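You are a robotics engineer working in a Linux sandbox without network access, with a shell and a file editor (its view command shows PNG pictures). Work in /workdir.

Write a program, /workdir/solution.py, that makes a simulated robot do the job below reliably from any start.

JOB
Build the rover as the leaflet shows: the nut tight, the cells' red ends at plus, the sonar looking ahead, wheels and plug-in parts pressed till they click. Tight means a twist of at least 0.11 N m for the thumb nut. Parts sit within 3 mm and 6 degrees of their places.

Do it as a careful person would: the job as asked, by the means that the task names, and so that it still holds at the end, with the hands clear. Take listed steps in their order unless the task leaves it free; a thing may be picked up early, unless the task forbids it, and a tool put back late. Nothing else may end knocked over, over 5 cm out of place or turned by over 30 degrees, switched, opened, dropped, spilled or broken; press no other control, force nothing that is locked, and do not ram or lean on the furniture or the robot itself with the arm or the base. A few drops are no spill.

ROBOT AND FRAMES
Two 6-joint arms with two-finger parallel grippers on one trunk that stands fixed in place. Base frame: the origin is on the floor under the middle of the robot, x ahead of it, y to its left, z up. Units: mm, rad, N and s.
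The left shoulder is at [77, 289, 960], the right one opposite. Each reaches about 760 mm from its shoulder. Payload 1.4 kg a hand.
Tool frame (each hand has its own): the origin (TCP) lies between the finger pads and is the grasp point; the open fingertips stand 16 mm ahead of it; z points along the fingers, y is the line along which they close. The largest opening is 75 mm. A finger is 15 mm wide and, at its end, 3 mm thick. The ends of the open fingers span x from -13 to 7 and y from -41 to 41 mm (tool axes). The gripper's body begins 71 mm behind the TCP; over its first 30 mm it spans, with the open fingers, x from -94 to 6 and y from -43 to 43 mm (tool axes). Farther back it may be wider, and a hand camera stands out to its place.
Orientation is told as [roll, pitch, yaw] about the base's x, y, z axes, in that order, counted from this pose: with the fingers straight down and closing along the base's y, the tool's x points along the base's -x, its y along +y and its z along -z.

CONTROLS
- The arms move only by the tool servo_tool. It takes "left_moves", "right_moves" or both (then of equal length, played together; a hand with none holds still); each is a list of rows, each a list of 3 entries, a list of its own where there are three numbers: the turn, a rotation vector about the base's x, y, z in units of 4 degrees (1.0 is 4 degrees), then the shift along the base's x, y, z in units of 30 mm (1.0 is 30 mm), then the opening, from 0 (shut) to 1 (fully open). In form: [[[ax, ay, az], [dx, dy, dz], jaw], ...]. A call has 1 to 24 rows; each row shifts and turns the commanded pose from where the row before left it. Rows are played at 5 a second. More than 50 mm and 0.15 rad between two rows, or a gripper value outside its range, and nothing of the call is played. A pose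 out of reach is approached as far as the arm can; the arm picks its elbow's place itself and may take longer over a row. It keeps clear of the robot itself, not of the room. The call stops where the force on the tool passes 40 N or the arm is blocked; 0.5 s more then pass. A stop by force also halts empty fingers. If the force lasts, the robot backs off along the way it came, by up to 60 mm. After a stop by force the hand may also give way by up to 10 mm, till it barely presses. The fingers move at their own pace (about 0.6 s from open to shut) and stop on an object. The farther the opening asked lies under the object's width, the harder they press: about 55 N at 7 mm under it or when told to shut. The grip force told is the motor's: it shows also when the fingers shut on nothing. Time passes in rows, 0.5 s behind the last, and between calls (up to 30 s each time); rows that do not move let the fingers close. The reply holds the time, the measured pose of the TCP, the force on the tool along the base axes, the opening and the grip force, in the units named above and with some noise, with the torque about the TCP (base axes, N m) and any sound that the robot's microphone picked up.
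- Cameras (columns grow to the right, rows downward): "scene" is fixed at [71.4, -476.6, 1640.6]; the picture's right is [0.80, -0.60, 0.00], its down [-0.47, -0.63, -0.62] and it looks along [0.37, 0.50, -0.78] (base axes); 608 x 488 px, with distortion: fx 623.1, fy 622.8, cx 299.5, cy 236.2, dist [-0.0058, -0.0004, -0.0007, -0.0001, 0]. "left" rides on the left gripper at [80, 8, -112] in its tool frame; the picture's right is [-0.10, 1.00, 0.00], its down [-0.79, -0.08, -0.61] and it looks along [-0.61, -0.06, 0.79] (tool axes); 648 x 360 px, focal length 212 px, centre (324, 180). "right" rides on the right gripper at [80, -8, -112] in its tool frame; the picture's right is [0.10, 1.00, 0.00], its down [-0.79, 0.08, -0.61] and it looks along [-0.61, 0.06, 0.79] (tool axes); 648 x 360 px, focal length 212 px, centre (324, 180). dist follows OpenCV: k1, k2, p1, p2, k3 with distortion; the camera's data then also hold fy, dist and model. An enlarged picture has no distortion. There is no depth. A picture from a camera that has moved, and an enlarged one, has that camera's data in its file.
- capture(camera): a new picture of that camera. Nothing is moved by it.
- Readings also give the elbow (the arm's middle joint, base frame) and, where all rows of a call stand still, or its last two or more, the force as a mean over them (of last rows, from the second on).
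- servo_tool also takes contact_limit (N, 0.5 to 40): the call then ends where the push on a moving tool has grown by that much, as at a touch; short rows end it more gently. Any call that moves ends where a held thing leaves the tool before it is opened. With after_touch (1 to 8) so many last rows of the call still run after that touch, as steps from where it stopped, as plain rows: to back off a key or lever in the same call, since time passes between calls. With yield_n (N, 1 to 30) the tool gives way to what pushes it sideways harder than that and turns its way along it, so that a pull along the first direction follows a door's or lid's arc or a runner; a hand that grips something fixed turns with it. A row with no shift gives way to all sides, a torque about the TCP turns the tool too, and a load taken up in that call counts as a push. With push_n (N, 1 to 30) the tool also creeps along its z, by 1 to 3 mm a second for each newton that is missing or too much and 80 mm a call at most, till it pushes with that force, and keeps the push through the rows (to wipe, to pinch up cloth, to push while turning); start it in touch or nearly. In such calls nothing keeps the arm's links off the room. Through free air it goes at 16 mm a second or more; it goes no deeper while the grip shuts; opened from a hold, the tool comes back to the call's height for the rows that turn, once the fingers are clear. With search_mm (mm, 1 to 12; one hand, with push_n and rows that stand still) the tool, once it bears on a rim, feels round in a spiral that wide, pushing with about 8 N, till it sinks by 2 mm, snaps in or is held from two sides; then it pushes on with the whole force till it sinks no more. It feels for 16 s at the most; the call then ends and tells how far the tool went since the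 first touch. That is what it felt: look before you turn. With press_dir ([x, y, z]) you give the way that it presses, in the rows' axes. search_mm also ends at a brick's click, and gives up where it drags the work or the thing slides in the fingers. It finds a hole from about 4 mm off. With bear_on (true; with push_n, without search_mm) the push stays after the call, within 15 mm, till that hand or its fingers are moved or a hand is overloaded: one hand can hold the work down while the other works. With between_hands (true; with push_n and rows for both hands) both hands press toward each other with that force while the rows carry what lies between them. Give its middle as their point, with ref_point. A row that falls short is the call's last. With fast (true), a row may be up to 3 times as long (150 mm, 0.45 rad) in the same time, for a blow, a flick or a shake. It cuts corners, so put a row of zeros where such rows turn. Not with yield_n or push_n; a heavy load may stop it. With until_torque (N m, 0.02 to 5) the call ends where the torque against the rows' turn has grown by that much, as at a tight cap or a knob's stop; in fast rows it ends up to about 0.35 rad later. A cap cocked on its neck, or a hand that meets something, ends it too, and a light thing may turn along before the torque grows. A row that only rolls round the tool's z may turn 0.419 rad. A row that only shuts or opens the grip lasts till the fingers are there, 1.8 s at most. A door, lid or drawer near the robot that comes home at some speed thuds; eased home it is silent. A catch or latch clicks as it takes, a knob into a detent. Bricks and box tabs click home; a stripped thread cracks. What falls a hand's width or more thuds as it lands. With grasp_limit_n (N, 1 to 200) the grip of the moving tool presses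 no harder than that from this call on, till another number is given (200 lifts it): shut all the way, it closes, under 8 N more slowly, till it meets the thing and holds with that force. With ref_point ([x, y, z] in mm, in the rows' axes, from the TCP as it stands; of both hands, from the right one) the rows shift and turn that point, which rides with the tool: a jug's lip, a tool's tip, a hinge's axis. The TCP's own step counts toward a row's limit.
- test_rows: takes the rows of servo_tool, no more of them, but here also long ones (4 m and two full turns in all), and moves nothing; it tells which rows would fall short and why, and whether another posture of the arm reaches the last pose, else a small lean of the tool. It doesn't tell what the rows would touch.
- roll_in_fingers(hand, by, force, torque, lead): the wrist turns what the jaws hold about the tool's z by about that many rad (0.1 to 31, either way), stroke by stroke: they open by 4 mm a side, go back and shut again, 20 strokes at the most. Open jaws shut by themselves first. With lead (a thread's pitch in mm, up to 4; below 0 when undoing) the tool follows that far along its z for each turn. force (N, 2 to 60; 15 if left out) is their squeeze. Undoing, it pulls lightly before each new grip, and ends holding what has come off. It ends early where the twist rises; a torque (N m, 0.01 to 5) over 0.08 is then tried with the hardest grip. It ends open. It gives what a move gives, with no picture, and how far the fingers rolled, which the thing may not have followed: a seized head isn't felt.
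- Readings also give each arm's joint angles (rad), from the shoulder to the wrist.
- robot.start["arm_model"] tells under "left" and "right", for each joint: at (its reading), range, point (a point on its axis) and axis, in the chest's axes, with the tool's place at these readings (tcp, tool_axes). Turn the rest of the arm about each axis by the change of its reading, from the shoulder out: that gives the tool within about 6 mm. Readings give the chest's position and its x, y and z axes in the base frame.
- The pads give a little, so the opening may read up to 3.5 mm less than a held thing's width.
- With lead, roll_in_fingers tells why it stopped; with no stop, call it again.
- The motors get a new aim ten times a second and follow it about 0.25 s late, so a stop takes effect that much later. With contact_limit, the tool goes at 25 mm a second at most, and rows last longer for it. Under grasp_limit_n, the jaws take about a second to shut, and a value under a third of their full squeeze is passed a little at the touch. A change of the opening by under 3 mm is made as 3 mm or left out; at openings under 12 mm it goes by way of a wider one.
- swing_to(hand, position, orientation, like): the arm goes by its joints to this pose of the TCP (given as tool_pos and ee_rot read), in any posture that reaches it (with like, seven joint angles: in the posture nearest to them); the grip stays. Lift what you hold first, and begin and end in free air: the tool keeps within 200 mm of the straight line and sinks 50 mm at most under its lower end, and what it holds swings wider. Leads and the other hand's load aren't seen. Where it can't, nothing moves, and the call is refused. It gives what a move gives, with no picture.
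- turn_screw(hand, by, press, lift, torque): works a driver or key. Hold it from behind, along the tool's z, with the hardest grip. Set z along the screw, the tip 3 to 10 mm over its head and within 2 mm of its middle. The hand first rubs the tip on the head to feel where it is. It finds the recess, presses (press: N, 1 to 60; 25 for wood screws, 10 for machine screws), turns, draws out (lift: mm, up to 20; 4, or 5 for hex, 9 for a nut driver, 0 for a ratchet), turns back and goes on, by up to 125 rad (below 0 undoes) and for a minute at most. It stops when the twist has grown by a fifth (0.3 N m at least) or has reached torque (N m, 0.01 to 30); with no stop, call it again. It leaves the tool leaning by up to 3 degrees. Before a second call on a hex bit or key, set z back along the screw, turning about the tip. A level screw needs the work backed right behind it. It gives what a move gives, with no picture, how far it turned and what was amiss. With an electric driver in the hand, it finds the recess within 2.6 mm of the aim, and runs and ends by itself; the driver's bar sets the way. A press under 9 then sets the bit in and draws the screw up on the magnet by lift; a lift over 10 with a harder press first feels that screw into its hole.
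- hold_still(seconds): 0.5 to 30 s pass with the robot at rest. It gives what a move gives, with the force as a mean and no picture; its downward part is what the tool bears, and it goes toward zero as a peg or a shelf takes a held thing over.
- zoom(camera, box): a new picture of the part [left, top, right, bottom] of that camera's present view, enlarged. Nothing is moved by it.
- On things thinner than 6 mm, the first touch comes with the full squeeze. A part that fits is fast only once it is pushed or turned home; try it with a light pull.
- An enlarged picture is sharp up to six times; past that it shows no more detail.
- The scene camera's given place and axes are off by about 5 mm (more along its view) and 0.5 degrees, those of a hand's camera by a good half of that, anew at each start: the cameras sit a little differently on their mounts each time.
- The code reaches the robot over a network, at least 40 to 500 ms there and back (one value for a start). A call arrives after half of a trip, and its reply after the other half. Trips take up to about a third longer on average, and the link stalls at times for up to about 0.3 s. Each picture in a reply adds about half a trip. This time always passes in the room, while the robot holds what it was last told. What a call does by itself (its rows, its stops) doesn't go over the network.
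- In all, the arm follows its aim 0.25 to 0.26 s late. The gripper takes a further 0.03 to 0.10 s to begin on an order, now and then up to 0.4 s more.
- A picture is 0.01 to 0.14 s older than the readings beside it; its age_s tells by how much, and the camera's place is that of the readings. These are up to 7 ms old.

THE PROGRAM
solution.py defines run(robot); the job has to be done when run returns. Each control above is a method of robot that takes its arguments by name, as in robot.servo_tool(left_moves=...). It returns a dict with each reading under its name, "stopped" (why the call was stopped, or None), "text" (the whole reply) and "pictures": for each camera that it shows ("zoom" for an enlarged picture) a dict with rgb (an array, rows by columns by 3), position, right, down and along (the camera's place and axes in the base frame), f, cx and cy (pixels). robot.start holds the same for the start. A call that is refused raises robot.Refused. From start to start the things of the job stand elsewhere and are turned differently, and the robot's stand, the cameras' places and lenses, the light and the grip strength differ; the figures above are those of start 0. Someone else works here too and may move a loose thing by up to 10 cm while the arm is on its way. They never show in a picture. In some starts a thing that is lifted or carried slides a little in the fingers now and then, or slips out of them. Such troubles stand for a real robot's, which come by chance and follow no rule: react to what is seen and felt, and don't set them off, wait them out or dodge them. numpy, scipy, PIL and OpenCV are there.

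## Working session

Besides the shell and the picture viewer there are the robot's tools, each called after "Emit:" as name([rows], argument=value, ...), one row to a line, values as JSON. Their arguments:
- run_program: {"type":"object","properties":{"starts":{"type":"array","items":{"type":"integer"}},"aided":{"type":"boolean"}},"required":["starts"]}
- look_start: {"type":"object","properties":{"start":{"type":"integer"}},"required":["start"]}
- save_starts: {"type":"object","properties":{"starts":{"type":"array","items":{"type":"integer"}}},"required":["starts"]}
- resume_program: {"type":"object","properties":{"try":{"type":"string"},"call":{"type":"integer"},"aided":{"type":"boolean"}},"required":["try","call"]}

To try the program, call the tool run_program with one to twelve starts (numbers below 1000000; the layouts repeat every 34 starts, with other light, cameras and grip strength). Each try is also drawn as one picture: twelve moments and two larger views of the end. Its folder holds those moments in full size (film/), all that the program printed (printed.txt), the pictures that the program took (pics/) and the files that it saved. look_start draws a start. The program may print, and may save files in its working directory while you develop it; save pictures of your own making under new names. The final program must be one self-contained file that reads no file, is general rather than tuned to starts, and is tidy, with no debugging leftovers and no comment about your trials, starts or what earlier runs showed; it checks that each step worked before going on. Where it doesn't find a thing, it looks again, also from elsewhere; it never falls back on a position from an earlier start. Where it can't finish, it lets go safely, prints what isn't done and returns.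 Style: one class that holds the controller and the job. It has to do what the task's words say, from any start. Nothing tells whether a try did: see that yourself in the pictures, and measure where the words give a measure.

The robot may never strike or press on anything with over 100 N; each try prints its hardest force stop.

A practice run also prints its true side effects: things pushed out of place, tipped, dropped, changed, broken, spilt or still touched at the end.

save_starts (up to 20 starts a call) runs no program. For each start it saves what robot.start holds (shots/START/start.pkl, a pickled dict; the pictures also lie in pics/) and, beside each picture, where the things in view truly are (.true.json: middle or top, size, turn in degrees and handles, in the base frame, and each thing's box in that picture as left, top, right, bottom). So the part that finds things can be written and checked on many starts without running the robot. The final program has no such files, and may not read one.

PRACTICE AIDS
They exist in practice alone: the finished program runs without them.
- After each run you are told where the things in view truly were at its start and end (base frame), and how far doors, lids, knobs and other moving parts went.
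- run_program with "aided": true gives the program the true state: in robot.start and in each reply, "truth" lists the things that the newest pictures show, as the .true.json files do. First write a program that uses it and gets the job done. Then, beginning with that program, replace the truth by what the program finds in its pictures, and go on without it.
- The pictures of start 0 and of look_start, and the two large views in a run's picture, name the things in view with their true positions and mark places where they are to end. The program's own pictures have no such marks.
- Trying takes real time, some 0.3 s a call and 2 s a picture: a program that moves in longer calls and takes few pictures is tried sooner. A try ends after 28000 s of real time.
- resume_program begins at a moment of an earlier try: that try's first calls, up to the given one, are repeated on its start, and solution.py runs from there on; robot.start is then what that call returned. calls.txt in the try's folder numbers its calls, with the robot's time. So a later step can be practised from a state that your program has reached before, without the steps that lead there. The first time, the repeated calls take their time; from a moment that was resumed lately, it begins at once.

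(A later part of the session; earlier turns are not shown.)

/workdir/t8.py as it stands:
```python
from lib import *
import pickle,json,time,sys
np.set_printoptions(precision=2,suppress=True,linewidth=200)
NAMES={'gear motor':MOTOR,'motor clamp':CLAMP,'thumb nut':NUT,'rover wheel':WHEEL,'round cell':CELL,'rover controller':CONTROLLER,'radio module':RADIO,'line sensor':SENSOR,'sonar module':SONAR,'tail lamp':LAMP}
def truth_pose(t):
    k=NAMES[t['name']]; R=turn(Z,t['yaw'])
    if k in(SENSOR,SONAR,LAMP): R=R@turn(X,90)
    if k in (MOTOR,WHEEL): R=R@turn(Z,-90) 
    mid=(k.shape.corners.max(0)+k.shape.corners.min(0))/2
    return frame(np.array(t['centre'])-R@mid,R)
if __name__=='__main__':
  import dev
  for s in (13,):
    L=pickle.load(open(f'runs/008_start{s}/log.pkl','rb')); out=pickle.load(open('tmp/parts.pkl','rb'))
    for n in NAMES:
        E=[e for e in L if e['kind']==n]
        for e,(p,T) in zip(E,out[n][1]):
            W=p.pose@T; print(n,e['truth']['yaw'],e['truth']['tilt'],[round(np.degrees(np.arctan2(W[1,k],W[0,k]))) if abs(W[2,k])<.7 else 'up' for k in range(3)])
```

```bash
cd /workdir && cat src/h_plan.py src/h_station.py
```

```text
    # ------------------------------------------------------------ planning

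    def obstacles(self, without):
        heights = self.heights(without)
        return SimpleNamespace(close=grown(heights, 2), near=grown(heights, 6), wide=grown(heights, 14))

    def costs(self, arm, tools, opening, obstacles):
        """How awkward each tool pose is to come down to; endless where it is out of reach or meets something."""
        angles, room = self.feasible(arm, tools)
        above = tools.copy()
        above[:, 2, 3] += 30
        room = np.minimum(room, self.feasible(arm, above)[1] + 0.1)
        good = np.flatnonzero((room > 0.1) & (np.abs(angles[:, 0]) < 1.3) & (tools[:, 0, 3] > 180))
        ends, rest = hand_points(opening)
        good = good[headroom(obstacles.close, tools[good], ends) > 1]
        good = good[headroom(obstacles.near, tools[good], rest) > 4]
        wrists = links(arm, angles[good])[1][:, 3:5] - 60 * Z
        good = good[(wrists[..., 2] > obstacles.wide[cells_of(wrists)]).all(axis=1)]
        tight = ((headroom(obstacles.near, tools[good], ends) < 1) * 0.5
                 + np.clip(1 - headroom(obstacles.wide, tools[good], rest) / 15, 0, 1))
        costs = np.full(len(tools), np.inf)
        costs[good] = tight + 4 * np.maximum(0, 0.4 - room[good]) + 0.1 * np.abs(angles[good, 5])
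        return costs

    def free_spots(self, part, obstacles, count=16):
        """Places on bare table, well apart, where a part can be put down, each with a cost."""
        bare = self.bare & (obstacles.close < self.table() + 1) & ~self.kept_clear
        room = cv2.distanceTransform(bare.astype(np.uint8), cv2.DIST_L2, 3) * CELL_MM
        places = MAP_PLACES[..., :2]
        reach = np.min([np.linalg.norm(places - arm.root[:2], axis=-1) for arm in self.arms], axis=0)
        merit = (np.minimum(room, 70) - 0.5 * np.maximum(0, np.abs(reach - 350) - 70)
                 - 0.1 * np.linalg.norm(places - self.chassis[:2, 3], axis=-1))
        merit[room < np.linalg.norm(part.kind.shape.corners, axis=1).max() + 14] = -np.inf
        spots = []
        while len(spots) < count and np.isfinite(merit.max()):
            best = np.unravel_index(merit.argmax(), MAP_SHAPE)
            spots.append((np.r_[places[best], self.table()], (70 - merit[best]) / 60))
            merit[np.linalg.norm(places - places[best], axis=-1) < 45] = -np.inf
        if not spots:
            raise Setback("there is no room on the table")
        return spots

    def best_moves(self, kind, starts, goals, goal_costs, seating, obstacles):
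        """For each start pose, the cheapest way to take the part and bring it to one of the goal poses."""
        takes, puts = (np.array([variants(kind, pose) for pose in poses]) for poses in (starts, goals))
        if not seating:
            puts = puts[:, :1]
        goal_costs, puts = np.repeat(goal_costs, puts.shape[1]), puts.reshape(-1, 4, 4)
        totals, moves = np.full(len(starts), np.inf), [None] * len(starts)
        for hold, arm in itertools.product(holds(kind, upward(starts[0]), upward(goals[0]), seating), self.arms):
            tools = takes @ hold.pose
            take = self.costs(arm, tools.reshape(-1, 4, 4), hold.width + 8, obstacles).reshape(takes.shape[:2])
            if np.isinf(take.min()):
                continue
            put = self.costs(arm, puts @ hold.pose, hold.width + (2 if seating else 8), obstacles) + goal_costs
            tilting = (hold.tilts[0] / 45) ** 2 + (hold.tilts[1] / (14 if seating else 45)) ** 2
            cost = take.min(axis=1) + put.min() + tilting + hold.width / 100
            for k in np.flatnonzero(cost < totals):
                totals[k], moves[k] = cost[k], SimpleNamespace(
                    arm=arm, hold=hold, start=takes[k, take[k].argmin()], goal=puts[put.argmin()], seating=seating,
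                    chassis=self.chassis)
        return totals, moves

    def plan(self, part, seats):
        """The first move of the shortest series that brings a part to a seat, putting it down on the way if need be.

        With no seats, it is a move that puts the part out of the way.
        """
        kind, obstacles = part.kind, self.obstacles(part)
        spots = functools.lru_cache(None)(lambda: self.free_spots(part, obstacles))

        def onward(starts, stops):
            if not stops and not seats:
                return np.zeros(len(starts)), None
            goals, costs = staged(stops) if stops else (self.chassis @ np.array(seats), np.zeros(len(seats)))
            if not len(goals) or (not stops and upward(starts[0])[2] != 1):
                return np.full(len(starts), np.inf), [None] * len(starts)
            return self.best_moves(kind, starts, goals, costs, not stops, obstacles)

        @functools.lru_cache(None)
        def staged(stops):
            poses, costs = resting_poses(kind, kind.rests[stops[0]], spots())
            ways = len(variants(kind, poses[0, 0]))
            distinct = max(1, poses.shape[1] // ways)
            costs = costs + np.tile(onward(poses[:, :distinct].reshape(-1, 4, 4), stops[1:])[0].reshape(-1, distinct),
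                                    poses.shape[1] // distinct)
            return poses[np.isfinite(costs)], costs[np.isfinite(costs)]

        support = self.table() + min(BOARD, self.ground[cells_of(part.pose[:3, 3])])
        sunk = support - carry(part.pose, kind.shape.corners)[:, 2].min()
        best, start = (np.inf, None), shifted(part.pose, max(0, sunk) * Z)
        for length in range(not seats, 5):
            for stops in itertools.product(range(min(2, len(kind.rests))), repeat=length):
                ups = [upward(part.pose), *(kind.rests[k] for k in stops)]
                if (ups[-1][2] == 1 or not seats) and all(a @ b >= 0 for a, b in zip(ups, ups[1:])):
                    (cost,), (move,) = onward(start[None], stops)
                    if cost + 3 * length < best[0]:
                        best = cost + 3 * length, move
            if best[0] < 3 * length + 6:
                break
        if best[1] is None:
            raise Setback(f"there is no way to take the {kind.name}")
        return best[1]

    # ------------------------------------------------------------ the chassis's place

    def awkwardness(self, poses):
        """How ill each pose of the chassis suits the work: both arms have to reach the wheels, and one all the rest."""
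        roots = np.array([arm.root[:2] for arm in self.arms])
        marks = np.einsum("nij,pj->npi", poses[:, :2], [(0, PEG, 0, 1), (0, FRONT, 0, 1), (0, AXLE, 0, 1)])
        levers = np.linalg.norm(marks[:, :, None] - roots, axis=-1)
        return (np.maximum(0, levers.min(axis=2).max(axis=1) - 470) / 12 + np.maximum(0, levers[:, 2].max(axis=1) - 560) / 15
                + np.maximum(0, 75 - np.abs(marks[:, 2, 1])) / 15 + (poses[:, 0, 0] / 0.3) ** 2)

    def plan_station(self):
        """The poses through which the chassis is slid to a good place, and the loose parts that are in its way."""
        loose = [part for part in self.parts if part.seat is None]
        outlines = np.array([carry(part.pose, block(part.kind.size)) for part in loose]).reshape(-1, 8, 3)
        late = np.array([part.kind not in (MOTOR, CLAMP, NUT) for part in loose], bool)
        goals = np.array([self.chassis] + [
            frame((x, y, self.chassis[2, 3]), turn(Z, heading + off)) for x in range(350, 460, 10)
            for y in range(-200, 201, 10) for heading in (-90, 90) for off in range(-20, 21, 10)])
        deck, hubs = (np.array(list(itertools.product(np.linspace(-x, x, 13), np.linspace(*y, 25), [0])))
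                      for x, y in ((58, (-130, 130)), (92, (AXLE - 30, AXLE + 30))))
        costs, best = self.awkwardness(goals) + (np.arange(len(goals)) > 0), (np.inf, [self.chassis], [])
        for k in np.argsort(costs):
            if costs[k] > best[0]:
                break
            way = gap(self.chassis, goals[k])
            if not self.bare[cells_of(carry(goals[k], np.vstack([deck, hubs])))].all() or abs(way[5]) > 2:
                continue
            count = int(np.linalg.norm(way[:3]) / 8 + abs(way[5]) * 14) + 1
            path = [nudged(self.chassis, way * share) for share in np.linspace(0, 1, count + 1)[1:]]
            local = np.array([carry(inverse(pose), outlines)[..., :2] for pose in path])
            in_way = overlap(local, (60, 132)).any(axis=0) | overlap(local[-1], (66, 136))
            in_way = in_way * (k > 0) | overlap(local[-1] - (0, AXLE), (125, 36)) & late | overlap(local[-1] - (0, AXLE), (75, 14))
            cost = costs[k] + 0.7 * in_way.sum() + count / 25
            if cost < best[0] and all(self.bare[cells_of(carry(pose, 0.9 * deck))].all() for pose in path):
                best = cost, path, list(itertools.compress(loose, in_way))
        return best[1:]

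    def keep_clear(self, path):
        """Reserve the table that the chassis sweeps, and that which the hands need beside the wheels."""
        zone = np.zeros(MAP_SHAPE, np.float32)
        for pose in path:
            stamp(zone, SimpleNamespace(bodies=[block((112, 256, 2))]), pose)
        stamp(zone, SimpleNamespace(bodies=[block((330, 70, 2), (0, AXLE, 0))]), path[-1])
        self.kept_clear = zone > 0

    def plan_drag(self, path):
        """The arm, and its tool's pose on the chassis, that holds a pair of cell clips through most of the poses."""
        obstacles, options = self.obstacles(None), []
        for arm, x, y, tilt, spin in itertools.product(self.arms, (-24, 24), CELL_ROWS, range(-20, 21, 10), (0, 180)):
            hold = frame((x, y, DECK + 3), turn(Y, tilt) @ turn(Z, spin) @ DOWN) @ frame(-TIP)
            rooms = np.minimum.accumulate(self.feasible(arm, np.array(path) @ hold)[1])
            cost = self.costs(arm, shifted(self.chassis @ hold, 10 * Z)[None], 33, obstacles)[0] + (tilt / 20) ** 2
            options.append((cost + 20 * np.mean(rooms < 0.1) + 4 * np.mean(np.maximum(0, 0.4 - rooms)), arm, hold, rooms))
        cost, arm, hold, rooms = min(options, key=lambda option: option[0])
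        if not cost < 20:
            raise Setback("the chassis is out of reach")
        return arm, hold, np.array(path)[rooms >= 0.1]

    def drag(self, path):
        arm, hold, path = self.plan_drag(path)
        arm.opening = 35.0
        self.travel(arm, solve(arm, shifted(self.chassis @ hold, 45 * Z))[0], 3)
        for height in (20, 0):
            self.sight_chassis(arm, carry(self.chassis, hold[:3, 3]), 5, 2)
            self.settle(arm, shifted(self.chassis @ hold, height * Z))
        self.grip(arm, 0)
        if abs(self.width(arm) - 23.5) > 3:
            self.let_go(arm, 35)
            raise Setback("the fingers missed the chassis")
        hold = inverse(self.chassis) @ self.tool(arm)
        self.follow(arm, solve(arm, path @ hold)[0], 3)
        self.relax(arm)
        moved = self.tool(arm) @ inverse(hold)
        self.expect_chassis(moved[:2, 3], np.degrees(np.arctan2(moved[1, 0], moved[0, 0])))
        self.let_go(arm, 35)
        self.sight_chassis(arm, self.chassis[:3, 3], 8, 4)

    def station(self):
        """Slide the chassis to where the arms work well on it, first putting aside the parts that are in the way."""
        path, in_way = self.plan_station()
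        self.keep_clear(path)
        self.tell("station", path[-1][:2, 3], np.degrees(np.arctan2(path[-1][1, 0], path[-1][0, 0])), [part.kind.name for part in in_way])
        for part in in_way:
            move = self.plan(part, [])
            self.take(part, move)
            self.put_down(part, move)
        if np.greater(apart(self.chassis, path[-1]), 1).any():
            self.drag(path)
            if np.greater(apart(self.chassis, path[-1]), (12, 6)).any():
                raise Setback("the chassis is not yet in its place")
        self.keep_clear([self.chassis])
        self.stationed = True
```

```bash
cd /workdir && cat src/i_handle.py
```

```text
    # ------------------------------------------------------------ taking and putting

    def see_part(self, pic, part, mm, degrees):
        """Look for a part that lies within so many mm and degrees of where it was last seen."""
        seen = self.match(pic, part.kind.shape, part.pose, self.scenery(pic, part), (mm, mm, 1.2), (0.7, 0.7, degrees),
                          seek=2.5 * mm, turns=10 * np.arange(-(degrees // 8), degrees // 8 + 1))
        self.tell("part", part, pic, seen)
        if seen.score > part.kind.likeness:
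            part.pose = seen.pose
        return seen.score > part.kind.likeness

    def see_load(self, pic):
        """Find how the part sits between the fingers."""
        part = pic.arm.load
        for mm, degrees in ((1.0, 2), (5, 12)):
            seen = self.match(pic, part.kind.shape, pic.tool @ part.taken, self.scenery(pic, part), (mm, 0.4, mm),
                              (1, degrees, 1), pic.tool[:3, :3], seek=2 * mm)
            self.tell("load", part, pic, seen)
            if seen.score > part.kind.likeness:
                part.held = inverse(pic.tool) @ seen.pose
                part.taken = part.taken if mm == 1 else part.held
                return True
        return False

    def take(self, part, move):
        arm, hold, kind = move.arm, move.hold, part.kind
        part.pose, arm.opening = frame(part.pose[:3, 3], move.start[:3, :3]), min(FULL_OPENING, hold.width + 12)

        def above(mm):
            return shifted(part.pose @ hold.pose, mm * Z)

        self.travel(arm, solve(arm, above(30))[0], 3)
        if not self.see_part(self.photo(arm, part.pose[:3, 3], 90), part, 4, 8):
            self.lose(part, "is not where it was")
        self.settle(arm, above(kind.depth + 4 + (kind.shape.corners @ upward(part.pose)).max()), 2.5, 6)
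        self.settle(arm, above(0))
        if self.see_part(self.photo(arm, part.pose[:3, 3], 70), part, 1.5, 2):
            self.settle(arm, above(0))
        held = inverse(self.tool(arm)) @ part.pose
        across = held[:3, :3] @ hold.pose[:3, 1]
        part.taken = part.held = nudged(held, np.r_[-held[1, 3] * Y, np.cross(across, Y)])
        self.grip(arm, 0, grasp_limit_n=200)
        self.tell("grip", part, hold.width, self.width(arm), gap(inverse(hold.pose), part.held))
        if not -4.5 < self.width(arm) - hold.width < 1.5:
            self.let_go(arm, hold.width + 12)
            self.lose(part, "was missed by the fingers")
        arm.load, part.width = part, self.width(arm)
        self.lift(arm, 40)
        self.check_load(arm)

    def let_go(self, arm, opening):
        self.grip(arm, opening)
        arm.load = None
        self.lift(arm, 45)

    def lose(self, part, how):
        self.parts.remove(part)
        self.lost_at = self.pose_of(part)[:3, 3]
        raise Setback(f"the {part.kind.name} {how}")

    def check_load(self, arm):
        if self.width(arm) < arm.load.width - 4:
            part, arm.load = arm.load, None
            part.pose = self.tool(arm) @ part.held
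            self.lose(part, "slipped out of the fingers")

    def put_down(self, part, move):
        arm = move.arm
        self.travel(arm, solve(arm, shifted(move.goal @ inverse(part.held), 25 * Z))[0], 3)
        self.check_load(arm)
        self.see_load(self.photo(arm, carry(self.tool(arm), part.held[:3, 3]), 70))
        goal = move.goal @ inverse(part.held)
        self.settle(arm, shifted(goal, 4 * Z), 3, 3)
        self.glide(arm, shifted(goal, -3 * Z), 2)
        self.push(arm, move.goal[:3, 3], -Z, [1, 2])
        self.relax(arm)
        part.pose = move.goal
        self.let_go(arm, part.width + 11)
        if not self.see_part(self.photo(arm, part.pose[:3, 3], 80), part, 3, 8):
            self.lose(part, "is not where it was put")

    def set_aside(self, arm):
        """Put a load down on the table much as it is held."""
        part = arm.load
        obstacles, pose = self.obstacles(part), self.tool(arm) @ part.held
        poses, costs = resting_poses(part.kind, upward(pose), self.free_spots(part, obstacles))
        poses = poses.reshape(-1, 4, 4)
        costs = costs.ravel() + self.costs(arm, poses @ inverse(part.held), part.width + 8, obstacles)
        if np.isinf(costs.min()):
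            raise Setback(f"there is no room to put the {part.kind.name} down")
        self.put_down(part, SimpleNamespace(arm=arm, goal=poses[costs.argmin()]))

    def sight_load(self, arm, seat):
        """By how much the load misses a pose in the chassis's frame."""
        self.check_load(arm)
        if not self.see_load(self.sight_chassis(arm, carry(self.chassis, seat[:3, 3]), span=110)):
            raise Setback(f"the {arm.load.kind.name} has turned in the fingers")
        miss = gap(seat, inverse(self.chassis) @ self.tool(arm) @ arm.load.held)
        self.tell("miss", arm.load, miss)
        return miss

    def line_up(self, arm, seat, way, mm, along):
        """Hold the load at a pose in the chassis's frame, by sight."""
        def measure():
            return np.kron(np.eye(2), self.chassis[:3, :3]) @ self.sight_load(arm, seat)

        return self.trim(arm, measure, arm.load.held[:3, 3], way, mm, along)

    def enter(self, arm, seat):
        """Bring the load into the mouth of its seat. Where it lands beside that, draw back and aim anew."""
        part, aside, inward = arm.load, np.zeros(3), way_in(arm.load.kind, seat)
        mouth = shifted(seat, -part.kind.travel * inward)
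        self.sight_load(arm, mouth)
        for _ in range(8):
            way = self.dipping(arm, carry(self.chassis, mouth[:3, 3])) if inward[2] else self.chassis[:3, :3] @ inward
            start = shifted(mouth, aside - 4 * way @ self.chassis[:3, :3])
            self.glide(arm, shifted(self.chassis @ start @ inverse(part.held), 3 * Z), 6, 1)
            self.line_up(arm, start, way, 0.6, 2.2)
            if inward[2]:
                self.dip(arm, 9)
                self.push(arm, carry(self.chassis, mouth[:3, 3]), -Z, [2, 4])
            else:
                self.glide(arm, shifted(self.tool(arm), 9 * way), 2)
            miss = self.sight_load(arm, mouth)[:3]
            self.tell("force", self.force(arm), self.chassis[:2, 3])
            if miss @ inward > 2.3:
                return
            aside = (0.5 * aside - 0.3 * np.clip(miss, -2, 2) + self.random.normal(0, 0.4, 3)) * (inward == 0)
            self.relax(arm)
            self.glide(arm, shifted(self.tool(arm), -8 * self.chassis[:3, :3] @ inward), 4, 0)
        raise Setback(f"the {part.kind.name} does not go in")

    def push(self, arm, point, way, forces):
        """Add to the push at a point, row by row."""
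        self.send([(arm, self.command(arm) + np.outer(forces, self.pushing(arm, self.joints(arm), point, way)))], 1)

    def strength(self, arm, angles, point, way, give=112):
        """The hardest push at a point that the soft arm gives before its command runs too far ahead of it."""
        tool = links(arm, angles)[0][:3, 3]
        return min(36, give / np.linalg.norm(jacobian(arm, angles, tool)[:3] @ self.pushing(arm, angles, point, way)))

    def pulse(self, pushes, force):
        """Push with each arm at its point and let off again, all in one call so that none is found blocked."""
        ramp = np.interp(range(1, 12), (0, 5, 8, 11), (4, force, force, 4))
        self.heard = ""
        self.send([(push.arm, push.base + np.outer(ramp, push.per_newton)) for push in pushes], 1)
        self.tell("pulse", force, self.heard)
        return "snap" in self.heard

    def loaded(self, arm, point, way):
        return SimpleNamespace(arm=arm, base=self.motors(arm), per_newton=self.pushing(arm, self.joints(arm), point, way))

    def press(self, arm, point, least):
        """Push down at a point, harder each time, till there is a snap."""
        push = self.loaded(arm, point, -Z)
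        snapped = any(self.pulse([push], force) for force in range(least, 50, 4))
        self.relax(arm)
        return snapped

    def relax(self, arm):
        """Take the push off a hand, leaving it where it is."""
        self.send([(arm, np.linspace(self.command(arm), self.motors(arm), 5)[1:])], 1)

    def seat(self, part, move):
        """Put the load in its seat, and press it home if it is one that clicks."""
        arm, kind = move.arm, part.kind
        seat = inverse(move.chassis) @ move.goal
        inward = way_in(kind, seat)
        above = shifted(seat, 14 * Z - (kind.travel + 5) * inward)
        self.travel(arm, solve(arm, self.chassis @ above @ inverse(part.held))[0], 3)
        self.enter(arm, seat)
        home, part.seat, part.fast = self.chassis @ seat, seat, kind in (MOTOR, CLAMP)
        if kind is WHEEL:
            self.glide(arm, shifted(self.tool(arm), 8 * self.chassis[:3, :3] @ inward), 2)
        elif kind is not NUT:
            self.glide(arm, shifted(home @ inverse(part.held), -2 * Z), 3, 1)
            self.push(arm, home[:3, 3], -Z, [2, 4])
        self.sight_load(arm, seat)
        if kind.push:
            part.fast = self.press(arm, home[:3, 3], kind.push)
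        self.relax(arm)
        self.let_go(arm, part.width + 8)
        self.loosen_chassis(1, 0.5)
        self.inspect(self.sight_chassis(arm, home[:3, 3]), part)

    def inspect(self, pic, part):
        """Check that a part is in its seat, and note how far it stands proud of that."""
        kind, inward, home = part.kind, way_in(part.kind, part.seat), self.pose_of(part)
        proud = 0 if part.fast else 4 if kind in (NUT, WHEEL) else 2
        seen = self.match(pic, kind.shape, self.chassis @ shifted(part.seat, -proud * inward), self.scenery(pic, part),
                          0.7 + (proud + 1) * np.abs(inward), 2.5, self.chassis[:3, :3], seek=3 + proud)
        miss = gap(part.seat, inverse(self.chassis) @ seen.pose)
        part.proud = -miss[:3] @ inward
        self.tell("inspect", part, pic, seen, miss)
        if seen.score < 0.8 * kind.likeness or np.linalg.norm(np.cross(miss[:3], inward)) > 3.5 or part.proud > kind.travel - 1:
            self.lose(part, "is not in its seat")

    def tell(self, *args):
        pass
```

```bash
cd /workdir && cat src/j_steps.py src/k_job.py; cat devbot.py
```

```text
    # ------------------------------------------------------------ work for two hands

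    def bracing(self, arm, points, way, obstacles):
        """Tool poses for shut fingers to push a way at one of the points, with their costs."""
        turns = np.array(list(itertools.product(range(0, 360, 20), (0, 15, 30, 45, 55, 65), range(0, 360, 30))))
        axes = Rotation.from_euler("ZYZ", turns, degrees=True).as_matrix() @ DOWN
        tools = np.array([frame(point, a) for point in points for a in axes]) @ frame(-TIP)
        backed = tools.copy()
        backed[:, :3, 3] -= 12 * way
        costs = self.costs(arm, backed, 0, obstacles) + 3 * (1 - tools[:, :3, 2] @ way)
        best = np.argsort(costs)[:min(400, np.isfinite(costs).sum())]
        return tools[best], costs[best]

    def plan_strokes(self, nut):
        """The arm that turns the nut, its poses on the chassis through a stroke, and the other arm's pose."""
        obstacles, best = self.obstacles(nut), (np.inf, None)
        ring = np.array([nut.seat @ frame((0, 0, -2), turn(Z, -a) @ DOWN) @ frame(-TIP) for a in range(0, 720, 10)])
        for arm in self.arms:
            other, costs = self.partner(arm), self.costs(arm, self.chassis @ ring, 36, obstacles)
            braces, brace_costs = self.bracing(other, carry(self.chassis, [(-20, MIDDLE, DECK), (0, FRONT, DECK + 6)]), -Z, obstacles)
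            angles = solve(arm, self.chassis @ ring)[0]
            rooms = np.array([clearance(other, solve(other, braces)[0], arm, at[None]) for at in angles[:36]] * 2)
            for first, count in itertools.product(range(36), (7, 10, 13, 16)):
                stroke = np.s_[first:first + count]
                room = rooms[stroke].min(axis=0)
                total = costs[stroke].max() + brace_costs + np.where(room > 25, np.maximum(0, 70 - room) / 15, np.inf) + 24 / count
                if len(total) and total.min() < best[0]:
                    best = total.min(), (arm, ring[stroke], braces[total.argmin()])
                    self.facts = arm.side, count, round(total.min(), 1), round(room[total.argmin()])
        if best[1] is None:
            raise Setback("there is no room to turn the nut")
        return best[1]

    def hold_down(self, arm, goal):
        """Press the chassis on the table with shut fingers."""
        arm.opening, point = 0.0, carry(goal, TIP)
        self.travel(arm, solve(arm, shifted(goal, 35 * Z))[0], 2)
        self.settle(arm, shifted(goal, 10 * Z), 3, 5)
        self.glide(arm, shifted(goal, -8 * Z), 4, 1)
        self.push(arm, point, -Z, np.linspace(0, min(15, self.strength(arm, self.joints(arm), point, -Z, 75)), 7))

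    def twist(self, arm):
        """The torque with which a hand turns clockwise, the friction of its wrist included."""
        return self.reading[arm.side + "_moment"][2]

    def see_nut(self, arm, nut):
        """How far the nut stands above its seat."""
        self.inspect(self.sight_chassis(arm, self.pose_of(nut)[:3, 3], 5, 2, 110), nut)
        return nut.proud

    def stroke(self, arm, poses, firm):
        """Take the nut at the first of the poses and turn it through the others; gives the highest twist.

        A light grip slips before the thread can come to harm. A firm one goes in small steps, and ends once the nut is tight.
        """
        if np.greater(apart(self.tool(arm), self.chassis @ poses[0]), (9, 15)).any():
            self.lift(arm, 25)
            self.route(arm, solve(arm, shifted(self.chassis @ poses[0], 25 * Z))[0], 2)
        self.settle(arm, self.chassis @ poses[0], 1.5, 1.5)
        self.grip(arm, 0, grasp_limit_n=200 if firm else 10)
        shift = gap(self.chassis @ poses[0], self.tool(arm))[:3] * (1, 1, 0) - 2 * Z
        path, twist = solve(arm, np.array([shifted(self.chassis @ pose, shift) for pose in poses]))[0], 0
        for done in range(1, len(path)) if firm else [len(path) - 1]:
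            self.follow(arm, path[done if firm else 1:done + 1], 1)
            twist = max(twist, self.twist(arm))
            if twist > TIGHT:
                break
        self.tell("twist", firm, done, round(twist, 2), self.width(arm), self.heard)
        self.grip(arm, 38)
        self.swing(arm, self.motors(arm))
        self.follow(arm, solve(arm, np.array([shifted(self.chassis @ pose, 2 * Z) for pose in poses[:done][::-1]]))[0], 2)
        return twist

    def tighten(self, nut):
        """Run the nut down and tighten it with one hand, while the other keeps the chassis from turning along."""
        arm, poses, brace = self.plan_strokes(nut)
        other, twist, stiff = self.partner(arm), 0, 0
        self.hold_down(other, brace)
        arm.opening = 38.0
        self.route(arm, solve(arm, shifted(self.chassis @ poses[0], 25 * Z))[0], 2)
        for _ in range(360 // len(poses)):
            height = self.see_nut(arm, nut)
            self.tell("height", round(height, 1), self.chassis[:2, 3])
            twist = self.stroke(arm, poses, height < 0.3 or twist > 0.1)
            stiff += twist > 0.17 and height < 1
            if stiff > 2 or (stiff and twist > TIGHT):
                nut.fast = self.see_nut(arm, nut) < 1
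                break
        self.lift(arm, 45)
        self.relax(other)
        self.lift(other, 45)
        if not nut.fast:
            raise Setback("the nut is not tight")

    def together(self, paths):
        """Follow a path of true joint angles with each arm at the same time."""
        commands = [np.array(self.commands(arm, path)) for arm, path in zip(self.arms, paths)]
        rows = np.arange(max(map(len, commands)))
        self.send([(arm, angles[np.minimum(rows, len(angles) - 1)]) for arm, angles in zip(self.arms, commands)], 2)

    def plan_squeeze(self):
        """For each arm the tool's pose on the chassis, and the way, to push on the hub of the wheel on its side."""
        obstacles, pushes = self.obstacles(None), []
        for arm, side in zip(self.arms, np.sign(self.chassis[1, 0]) * np.array([1, -1])):
            point, way = carry(self.chassis, (68 * side, AXLE, 22)), -side * self.chassis[:3, 0]
            tools, costs = self.bracing(arm, [point], way, obstacles)
            if not len(tools):
                raise Setback("there is no room to press the wheels")
            costs = costs - [self.strength(arm, angles, point, way) / 6 for angles in solve(arm, tools)[0]]
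            pushes.append((arm, inverse(self.chassis) @ tools[costs.argmin()], way))
        return pushes

    def squeeze_wheels(self, wheels):
        """Press both wheels home at once, each hand holding against the other."""
        hubs = self.plan_squeeze()

        def move_both(mm, up, step):
            self.together([self.straight(arm, shifted(self.chassis @ tool, mm * way + up * Z), step) for arm, tool, way in hubs])

        for arm, tool, way in hubs:
            arm.opening = 0.0
            self.route(arm, solve(arm, shifted(self.chassis @ tool, 40 * Z - 35 * way))[0], 3)
            self.see_chassis(self.photo(arm, carry(self.chassis, (0, AXLE - 30, DECK)), 150), 5, 2)
            self.settle(arm, shifted(self.chassis @ tool, -18 * way), 1.5, 1.5)
        move_both(2, 0, 3)
        pushes = [self.loaded(arm, carry(self.tool(arm), TIP), way - 0.1 * Z) for arm, _, way in hubs]
        force = next((force for force in range(16, 57, 4) if self.pulse(pushes, force)), 0)
        if force:
            self.pulse(pushes, force + 5)
        self.send([(arm, np.linspace(self.command(arm), self.motors(arm), 5)[1:]) for arm in self.arms], 1)
        move_both(-30, 40, 8)
        self.loosen_chassis(3, 2)
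        self.route(self.arms[0], self.arms[0].home, 0)
        arm = self.look_down(carry(self.chassis, (0, AXLE, 22)))
        for wheel in wheels:
            wheel.fast = True
            self.inspect(self.sight_chassis(arm, self.pose_of(wheel)[:3, 3], 5, 2), wheel)
            wheel.fast = wheel.proud < (1.0 if force else 0.5)
        if not all(wheel.fast for wheel in wheels):
            raise Setback("a wheel is not pressed home")

    def press_home(self, part):
        """Press a part that stands proud of its seat with the fingertips."""
        top = self.pose_of(part)[:3, 3] + part.kind.size[2] / 2 * Z
        options = [(arm, *self.bracing(arm, [top], -Z, self.obstacles(None))) for arm in self.arms]
        options = [(costs[0] + np.linalg.norm(top - arm.root) / 100, arm, tools[0]) for arm, tools, costs in options if len(tools)]
        if not options:
            raise Setback(f"there is no room to press the {part.kind.name}")
        _, arm, tool = min(options, key=lambda option: option[0])
        tool, arm.opening = inverse(self.chassis) @ tool, 5.0
        self.travel(arm, solve(arm, shifted(self.chassis @ tool, 30 * Z))[0], 3)
        self.sight_chassis(arm, top)
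        self.settle(arm, shifted(self.chassis @ tool, 7 * Z), 1, 2)
        self.dip(arm, 9)
        snapped = self.press(arm, top, part.kind.push)
        self.lift(arm, 45)
        self.inspect(self.sight_chassis(arm, top), part)
        part.fast = snapped or part.proud < 0.6
        if not part.fast:
            raise Setback(f"the {part.kind.name} does not click")

    # ------------------------------------------------------------ the job

    def tell_ends(self, part):
        """Find the top of a line sensor by its label, and that of the sonar by how high its eyes sit."""
        axes, twin = part.pose[:3, :3], frame(axes=turn(Y, 180))
        arm = self.look_from(part.pose[:3, 3], 140, 400, lambda ways: np.minimum(np.abs(ways @ axes[:, 2]), 0.8)
                             - (part.kind is SONAR) * 0.6 * ways @ axes[:, 1])
        pic = self.photo(arm, part.pose[:3, 3], 70)
        if not self.see_part(pic, part, 4, 8):
            self.lose(part, "is not where it was")
        local = inverse(pic.pose) @ part.pose
        if part.kind is SENSOR:
            end, steps = np.sign(inverse(local)[2, 3]), np.linspace(-4, 4, 9)
            face = carry(local, [[(x, y, 13 * end) for x in steps] for y in steps])
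            dark, bright = np.percentile(colours_at(pic.rgb, pixels(pic, face)).mean(axis=-1), (15, 90))
            marks, part.ends_told = (end * (bright - 1.5 * dark - 10), 0), True
        else:
            marks = [fit(pic, SONAR.shape, pose, self.scenery(pic, part), None, spread(0.5, 1), (1.0, 0.7)).metal
                     for pose in (local, local @ twin)]
            part.ends_told = abs(axes[2, 2]) > 0.7
        self.tell("ends", part, pic, marks)
        if marks[1] > marks[0]:
            part.pose = part.pose @ twin

    def mount_part(self, part):
        """Bring a part to a free seat of its kind, by way of as many new grips as it needs."""
        taken = [other.seat[:3, 3] for other in self.parts if other.seat is not None]
        seats = [seat for seat in part.kind.seats if not any(np.allclose(seat[:3, 3], place, atol=1) for place in taken)]
        for _ in range(7):
            if part.kind in (SENSOR, SONAR) and not part.ends_told:
                self.tell_ends(part)
            move = self.plan(part, seats)
            self.tell("plan", part, move)
            self.take(part, move)
            if move.seating:
                return self.seat(part, move)
            self.put_down(part, move)
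        raise Setback(f"the {part.kind.name} cannot be brought to its seat")

    def search(self):
        """Look for the missing parts from many places, beginning where the last one was lost."""
        places = [np.array([x, y, self.table()]) for x in (340, 480, 620) for y in range(-450, 451, 180)]
        near = self.chassis[:3, 3] if self.lost_at is None else np.r_[self.lost_at[:2], self.table()]
        for place in [near, near] + sorted(places, key=lambda place: np.linalg.norm(place - near)):
            if not self.missing():
                return self.chart()
            slant = Z + 0.5 * unit(self.random.normal(size=3))
            self.scan(self.look_from(place, 240, 520, lambda ways: ways @ slant), self.lost_at is not None)
        self.chart()
        if self.missing():
            self.lost_at = near
            raise Setback(f"a {self.missing()[0].name} is nowhere to be seen")

    def recover(self):
        """After a setback: get the hands free and clear, and see where the chassis is."""
        for arm in self.arms:
            self.relax(arm)
        for arm in self.arms:
            if arm.load and (arm.load.seat is not None or self.width(arm) < arm.load.width - 4):
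                if arm.load.seat is None:
                    self.check_load(arm)
                self.let_go(arm, arm.load.width + 8)
            elif self.tool(arm)[2, 3] < self.table() + 70:
                if not arm.load and self.width(arm) > arm.opening + 5:
                    self.grip(arm, self.width(arm) + 9)
                self.lift(arm, 45)
        for arm in self.arms:
            if arm.load:
                self.set_aside(arm)
        try:
            self.sight_chassis(self.look_down(self.chassis[:3, 3]), self.chassis[:3, 3], 8, 3, 220)
        except Setback:
            self.find_chassis()
            self.stationed = False

    def get_ready(self):
        """Find the chassis, learn how each arm errs, and survey the table."""
        for arm in self.arms:
            self.swing(arm, self.motors(arm))
        self.find_chassis()
        for arm in self.arms:
            self.overlook(arm, 420, self.chassis[1, 3] + np.sign(arm.root[1]) * 200)
            if not (self.learn_mount(arm) and self.calibrate(arm)):
                raise Setback(f"the {arm.side} camera does not show the chassis well")
        self.survey()
        self.ready = True

    def next_step(self):
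        """What is to be done next in the leaflet's order, as words and a call; None once the rover is built."""
        if not self.ready:
            return "find the parts", self.get_ready
        if self.missing():
            return f"find the {self.missing()[0].name}", self.search
        if not self.stationed:
            return "bring the chassis within reach", self.station
        for kind in LEAFLET_ORDER:
            parts = [part for part in self.parts if part.kind is kind]
            proud = [part for part in parts if part.seat is not None and not part.fast]
            loose = [part for part in parts if part.seat is None]
            if proud and kind.push:
                return f"press the {kind.name} home", functools.partial(self.press_home, proud[0])
            if loose:
                return f"mount the {kind.name}", functools.partial(self.mount_part, min(loose, key=lambda part: part.pose[0, 3]))
            if proud and kind is NUT:
                return "tighten the thumb nut", functools.partial(self.tighten, proud[0])
            if proud:
                return "press the wheels home", functools.partial(self.squeeze_wheels, parts)
        return None

    def build(self):
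        setbacks, shaken = collections.Counter(), False
        while step := self.next_step():
            words, call = step
            if setbacks[words] > 5 or setbacks.total() > 30:
                break
            try:
                if shaken:
                    shaken = False
                    if self.ready:
                        self.recover()
                    continue
                self.tell("step", words)
                call()
            except Setback as setback:
                print(f"Setback ({words}): {setback}.")
                setbacks[words], shaken = setbacks[words] + 1, True
        self.retire()
        print(f"Not done: {step[0]}, and what follows that in the leaflet." if step else "The rover is built.")

    def retire(self):
        """Let go of what is held, and draw both arms back."""
        for arm in self.arms:
            for action in (self.set_aside,) * bool(arm.load) + (lambda arm: self.route(arm, arm.home, 2),):
                with contextlib.suppress(Setback):
                    action(arm)
from lib import *
import pickle,time
np.set_printoptions(precision=2,suppress=True,linewidth=200)
def slim(pic):
    d=dict(vars(pic)); d['rgb']=pic.rgb.astype(np.uint8); d['arm']=pic.arm.side; d.pop('slopes',0); d['fingers']=None; return d
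import re,traceback,cv2
from t8 import NAMES,truth_pose
def short(text):
    return ' '.join(l for l in text.split('\n') if not re.match(r'\s*(clock|left_|right_|chest|left joints|right joints|:)',l))[:200]
class Dev(RoverBuilder):
    verbose=True; save=True; n=0; quiet=('load',)
    def tell(self,what,*a):
        if not self.verbose or what in self.quiet: return
        c='%6.1f %s'%(self.reading['clock'],what); F=lambda g:np.r_[g[:3],np.degrees(g[3:])].round(1)
        if what in('part','load'):
            part,pic,seen=a; ref=part.pose if what=='part' else pic.tool@part.taken
            g=gap(ref,seen.pose)
            if what=='load': g=np.kron(np.eye(2),pic.tool[:3,:3].T)@g
            print(c,part.kind.name,'%.2f'%seen.score,seen.count,F(g))
            if self.save:
                import dev; self.n+=1; cv2.imwrite('v%03d_%s.jpg'%(self.n,what),dev.draw(pic,[(part.kind.shape,seen.local)]+self.scenery(pic,part),1))
        elif what=='clue':
            kind,pic,seen=a; import dev; self.n+=1; cv2.imwrite('v%03d_%s_%.2f.jpg'%(self.n,kind.name.replace(' ','_'),seen.score),dev.draw(pic,[(kind.shape,seen.local)],1))
            self.__dict__.setdefault('cl',[]).append('%s %.2f'%(kind.name[-5:],seen.score))
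        elif what=='step': checkpoint(self,'%.0f %s'%(self.reading['clock'],a[0]))
        elif what=='plan': m=a[1]; print(c,a[0].kind.name,m.arm.side,'SEAT' if m.seating else m.goal[:2,3].round(),np.round(m.hold.tilts),m.hold.width)
        elif what=='ends':
            print(c,np.round(a[2],1)); self.n+=1; cv2.imwrite('v%03d_ends.png'%self.n,a[1].rgb[...,::-1].astype(np.uint8)); pickle.dump((a[0].pose,slim(a[1])),open('v%03d_ends.pkl'%self.n,'wb'))
        elif what=='inspect':
            part,pic,seen,miss=a; print(c,part.kind.name,'%.2f'%seen.score,seen.count,F(miss))
            import dev; self.n+=1; cv2.imwrite('v%03d_%s.jpg'%(self.n,what),dev.draw(pic,[(part.kind.shape,seen.local)]+self.scenery(pic,part),1))
        elif what=='grip': print(c,a[1],a[2],F(a[3]))
        elif what=='miss': print(c,F(a[1]))
        elif what=='press': print(c,a[0],a[2],short(a[3]))
        else: print(c,*a)
def all_truth(s):
    import json,glob
    T={}
    for f in glob.glob('/workdir/shots/%d/pics/*.true.json'%(s%34)):
        d=json.load(open(f)); d=d if isinstance(d,list) else d.get('things',d)
        for t in d: T[t['name'],tuple(np.round(t['centre']))]=t
    return list(T.values())
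def from_truth(b,truth):
    ch=[t for t in truth if t['name']=='rover chassis'][0]
    b.learnt[60:]=*ch['centre'][:2],740,np.radians(ch['yaw']); b.chassis=b.resting_chassis()
    b.parts=[Part(NAMES[t['name']],truth_pose(t)) for t in truth if t['name'] in NAMES]
    for p in b.parts: p.pose=tidied(p.kind,p.pose)
    b.ground[:]=0; b.bare[:]=False
    xs=np.array([p.pose[:2,3] for p in b.parts]); lo,hi=cells_of(xs.min(0)-15),cells_of(xs.max(0)+15); b.bare[lo[0]:hi[0],lo[1]:hi[1]]=True
    g=np.full(MAP_SHAPE,-999,np.float32)
    for t in truth:
        T=frame((*t['centre'][:2],0),turn(Z,t.get('yaw',0)))
        if t['name']=='wheel rest': stamp(g,shape([(block((150,130,12)),'wood')]),T)
    lf=[t for t in truth if t['name']=='leaflet']
    T=frame((*lf[0]['centre'][:2],0),turn(Z,lf[0]['yaw'])) if lf else frame((ch['centre'][0]+230,ch['centre'][1],0),turn(Z,-90))
    for k in range(12): stamp(g,shape([(block((390,10,2*min(275,30*k+30)),(0,-45+9*k,0)),'wood')]),T)
    b.ground=np.maximum(b.ground,g)
def guarded(f):
    def run(robot):
        try: f(robot)
        except Exception: print(''.join(traceback.format_exc().split('\n  File')[-3:])[-900:])
    return run
import glob,os
class Counting:
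    def __init__(s,robot,n=0): s.r=robot; s.n=n; s.start=robot.start; s.Refused=robot.Refused
    def __getattr__(s,k):
        f=getattr(s.r,k)
        def g(**kw): s.n+=1; return f(**kw)
        return g
FIXED={k.name:k for k in LEAFLET_ORDER}; FIXED['chassis']=CHASSIS
def checkpoint(b,label=''):
    class P(pickle.Pickler):
        def persistent_id(s,o): return next((n for n,k in FIXED.items() if k is o),None)
    d={k:v for k,v in vars(b).items() if k not in('robot','reading')}
    with open('ck_%d_%.1f.pkl'%(b.robot.n,b.reading['clock']),'wb') as f: P(f).dump(d)
    print('CK',b.robot.n,label)
def builder(robot,cls,runs=None):
    """a fresh builder, or one restored from the checkpoint that matches a resumed moment"""
    if robot.start['clock']<1: return cls(Counting(robot)),True
    class U(pickle.Unpickler):
        def persistent_load(s,n): return FIXED[n]
    fs=sorted(glob.glob('/workdir/runs/%s/ck_*.pkl'%(runs or '*_'+os.getcwd().split('_')[-1])))
    f=min(fs[::-1],key=lambda f:abs(float(f.split('_')[-1][:-4])-robot.start['clock']))
    b=cls.__new__(cls); vars(b).update(U(open(f,'rb')).load()); b.robot=Counting(robot,int(f.split('_')[-2])); b.reading=dict(robot.start); print('from',f,robot.start['clock']); return b,False
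def start_no(): return int(re.search(r'start(\d+)',os.getcwd()).group(1))
def aided_setup(b):
    from_truth(b,all_truth(start_no()))
    for arm in b.arms: b.swing(arm,b.motors(arm))
    for arm in b.arms:
        b.travel(arm,solve(arm,frame((300,np.sign(arm.root[1])*170,1030),turn(Y,-10)@DOWN))[0],3)
        assert b.learn_mount(arm) and b.calibrate(arm)
    checkpoint(b,'calibrated')
def fit_part(b,p):
    for _ in range(4):
        seats=[s for s in p.kind.seats if not any(q.seat is not None and q.kind is p.kind and apart(q.seat,s)[0]<5 for q in b.parts)]
        m=b.plan(p,seats); print('PLAN',p.kind.name,m and (m.arm.side,m.seating,np.round(m.hold.tilts),m.hold.width))
        b.take(p,m)
        if m.seating: r=b.seat(p,m); checkpoint(b,p.kind.name); return r
        b.put_down(p,m)

def show_map(b,name='map.png'):
    h=b.heights()-b.table(); im=cv2.applyColorMap((np.sqrt(np.clip(h,0,300)/300)*255).astype(np.uint8),cv2.COLORMAP_JET); im[b.bare&(h<1)]=(120,170,120); cv2.imwrite(name,im[::-1,::-1])
def setup(b):
    for arm in b.arms: b.swing(arm,b.motors(arm))
    b.find_chassis()
    for arm in b.arms:
        b.overlook(arm,420,b.chassis[1,3]+np.sign(arm.root[1])*200)
        assert b.learn_mount(arm) and b.calibrate(arm)
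    b.survey(); show_map(b); T=all_truth(start_no())
    err=[min(np.linalg.norm(truth_pose(t)[:2,3]-p.pose[:2,3]) for t in T if NAMES.get(t['name']) is p.kind) for p in b.parts]
    print('missing',[k.name for k in b.missing()],'worst %.0f'%max(err),'|',', '.join(b.cl))
    checkpoint(b,'surveyed')
def load_ck(f,cls=None):
    class U(pickle.Unpickler):
        def persistent_load(s,n): return FIXED[n]
    cls=cls or Dev; b=cls.__new__(cls); vars(b).update(U(open(glob.glob(f)[0],'rb')).load()); return b
```

View /workdir/start0/pics/000_scene.png

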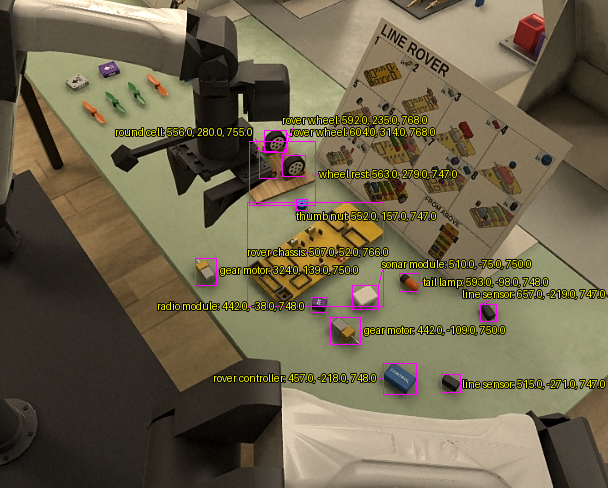

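```bash
cd /workdir && cat ed.py mont.py t14.py; ls runs | tail -5; ls runs/043_start26 | head -40; df -h . | tail -1
```

```text
def sub(f,*pairs):
    f='/workdir/src/'+f; s=open(f).read()
    for a,b in zip(pairs[::2],pairs[1::2]):
        assert s.count(a)>=1,(f,a)
        s=s.replace(a,b)
    open(f,'w').write(s)
def func(f,name,new):
    """replace a function or method by new text"""
    import re
    f='/workdir/src/'+f; s=open(f).read()
    m=re.search(r'^( *)(@.*\n *)?def %s\('%name,s,re.M); ind=len(m.group(1))
    e=re.compile(r'^ {0,%d}[^ \n]'%ind,re.M).search(s,s.index('\n',m.end())+1)
    end=e.start() if e else len(s); tail=s[m.start():end]; tail=tail[len(tail.rstrip('\n')):]
    open(f,'w').write(s[:m.start()]+(new.strip('\n')+tail if new.strip() else '')+s[end:])
import cv2, numpy as np, sys
def mont(files, out, cols=3, w=None, labels=None):
    ims=[cv2.imread(f) if isinstance(f,str) else f for f in files]
    if w: ims=[cv2.resize(i,(w,int(i.shape[0]*w/i.shape[1])),interpolation=cv2.INTER_AREA) for i in ims]
    H=max(i.shape[0] for i in ims); W=max(i.shape[1] for i in ims)
    rows=(len(ims)+cols-1)//cols
    M=np.zeros((rows*H,cols*W,3),np.uint8)
    for k,i in enumerate(ims):
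        i=i.copy()
        if labels: cv2.putText(i,str(labels[k]),(4,18),0,0.6,(0,255,255),2)
        M[k//cols*H:k//cols*H+i.shape[0],k%cols*W:k%cols*W+i.shape[1]]=i
    cv2.imwrite(out,M)
if __name__=='__main__':
    mont(sys.argv[4:],sys.argv[1],int(sys.argv[2]),int(sys.argv[3]) or None,[f.split('/')[-1][:3] for f in sys.argv[4:]])
from devbot import *
import pickle,time,sys
class R:
    start=pickle.load(open('shots/0/start.pkl','rb'))
for s in map(int,sys.argv[1:]):
    t0=time.time(); b=Dev(R); from_truth(b,all_truth(s)); b.bare[cells_of(np.array([250,0]))[0]:cells_of(np.array([720,0]))[0],150:650]=True; b.bare&=b.ground<1
    path,W=b.plan_station(); b.keep_clear(path); out=['%d %s %d t%.0f'%(s,path[-1][:2,3],np.degrees(np.arctan2(path[-1][1,0],path[-1][0,0])),time.time()-t0)]
    try:
        for p in W: p.pose=b.plan(p,[]).goal; out.append('-'+p.kind.name[-4:])
        arm,hold,pp=b.plan_drag(path); out.append('drag %s %d/%d'%(arm.side[0],len(pp),len(path))); b.chassis=path[-1]; b.keep_clear([b.chassis])
    except Setback as e: out.append(str(e).upper())
    for k in LEAFLET_ORDER:
        for p in [p for p in b.parts if p.kind is k]:
            seats=[x for x in k.seats if not any(q.seat is not None and q.kind is k and apart(q.seat,x)[0]<5 for q in b.parts)]; o=k.name[-4:]+':'; t=time.time()
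            try:
                for _ in range(6):
                    m=b.plan(p,seats); o+=m.arm.side[0]
                    if m.seating: p.seat=inverse(b.chassis)@m.goal; o+='%d'%m.hold.tilts[1] if m.hold.tilts[1]>12 else ''; break
                    p.pose=m.goal
            except Setback: o+='FAIL'; p.seat=seats[0]
            out.append(o+('(%.0fs)'%(time.time()-t) if time.time()-t>4 else ''))
        if k is NUT:
            try: b.plan_strokes(p); out.append('[%d %d]'%(b.facts[1],b.facts[3]))
            except Setback: out.append('NOSTROKE')
        if k is WHEEL:
            P=b.plan_squeeze(); out.append(str(P and [round(b.strength(p.arm,solve(p.arm,p.tool)[0],p.point,p.way)) for p in P]))
    print(*out,'%.0fs'%(time.time()-t0),flush=True)
039_start26
040_start26
041_start26
042_start26
043_start26
calls.txt
ck_720_1309.8.pkl
ck_804_1456.2.pkl
ck_834_1507.5.pkl
ck_858_1559.6.pkl
ck_879_1603.4.pkl
ck_901_1649.2.pkl
ck_926_1701.9.pkl
film
film.png
pics
printed.txt
solution.py
v060_part.jpg
v061_ends.pkl
v061_ends.png
v062_part.jpg
v063_part.jpg
v064_part.jpg
v065_part.jpg
v066_part.jpg
/dev/vda        252G  2.0G   80G   3% /
```

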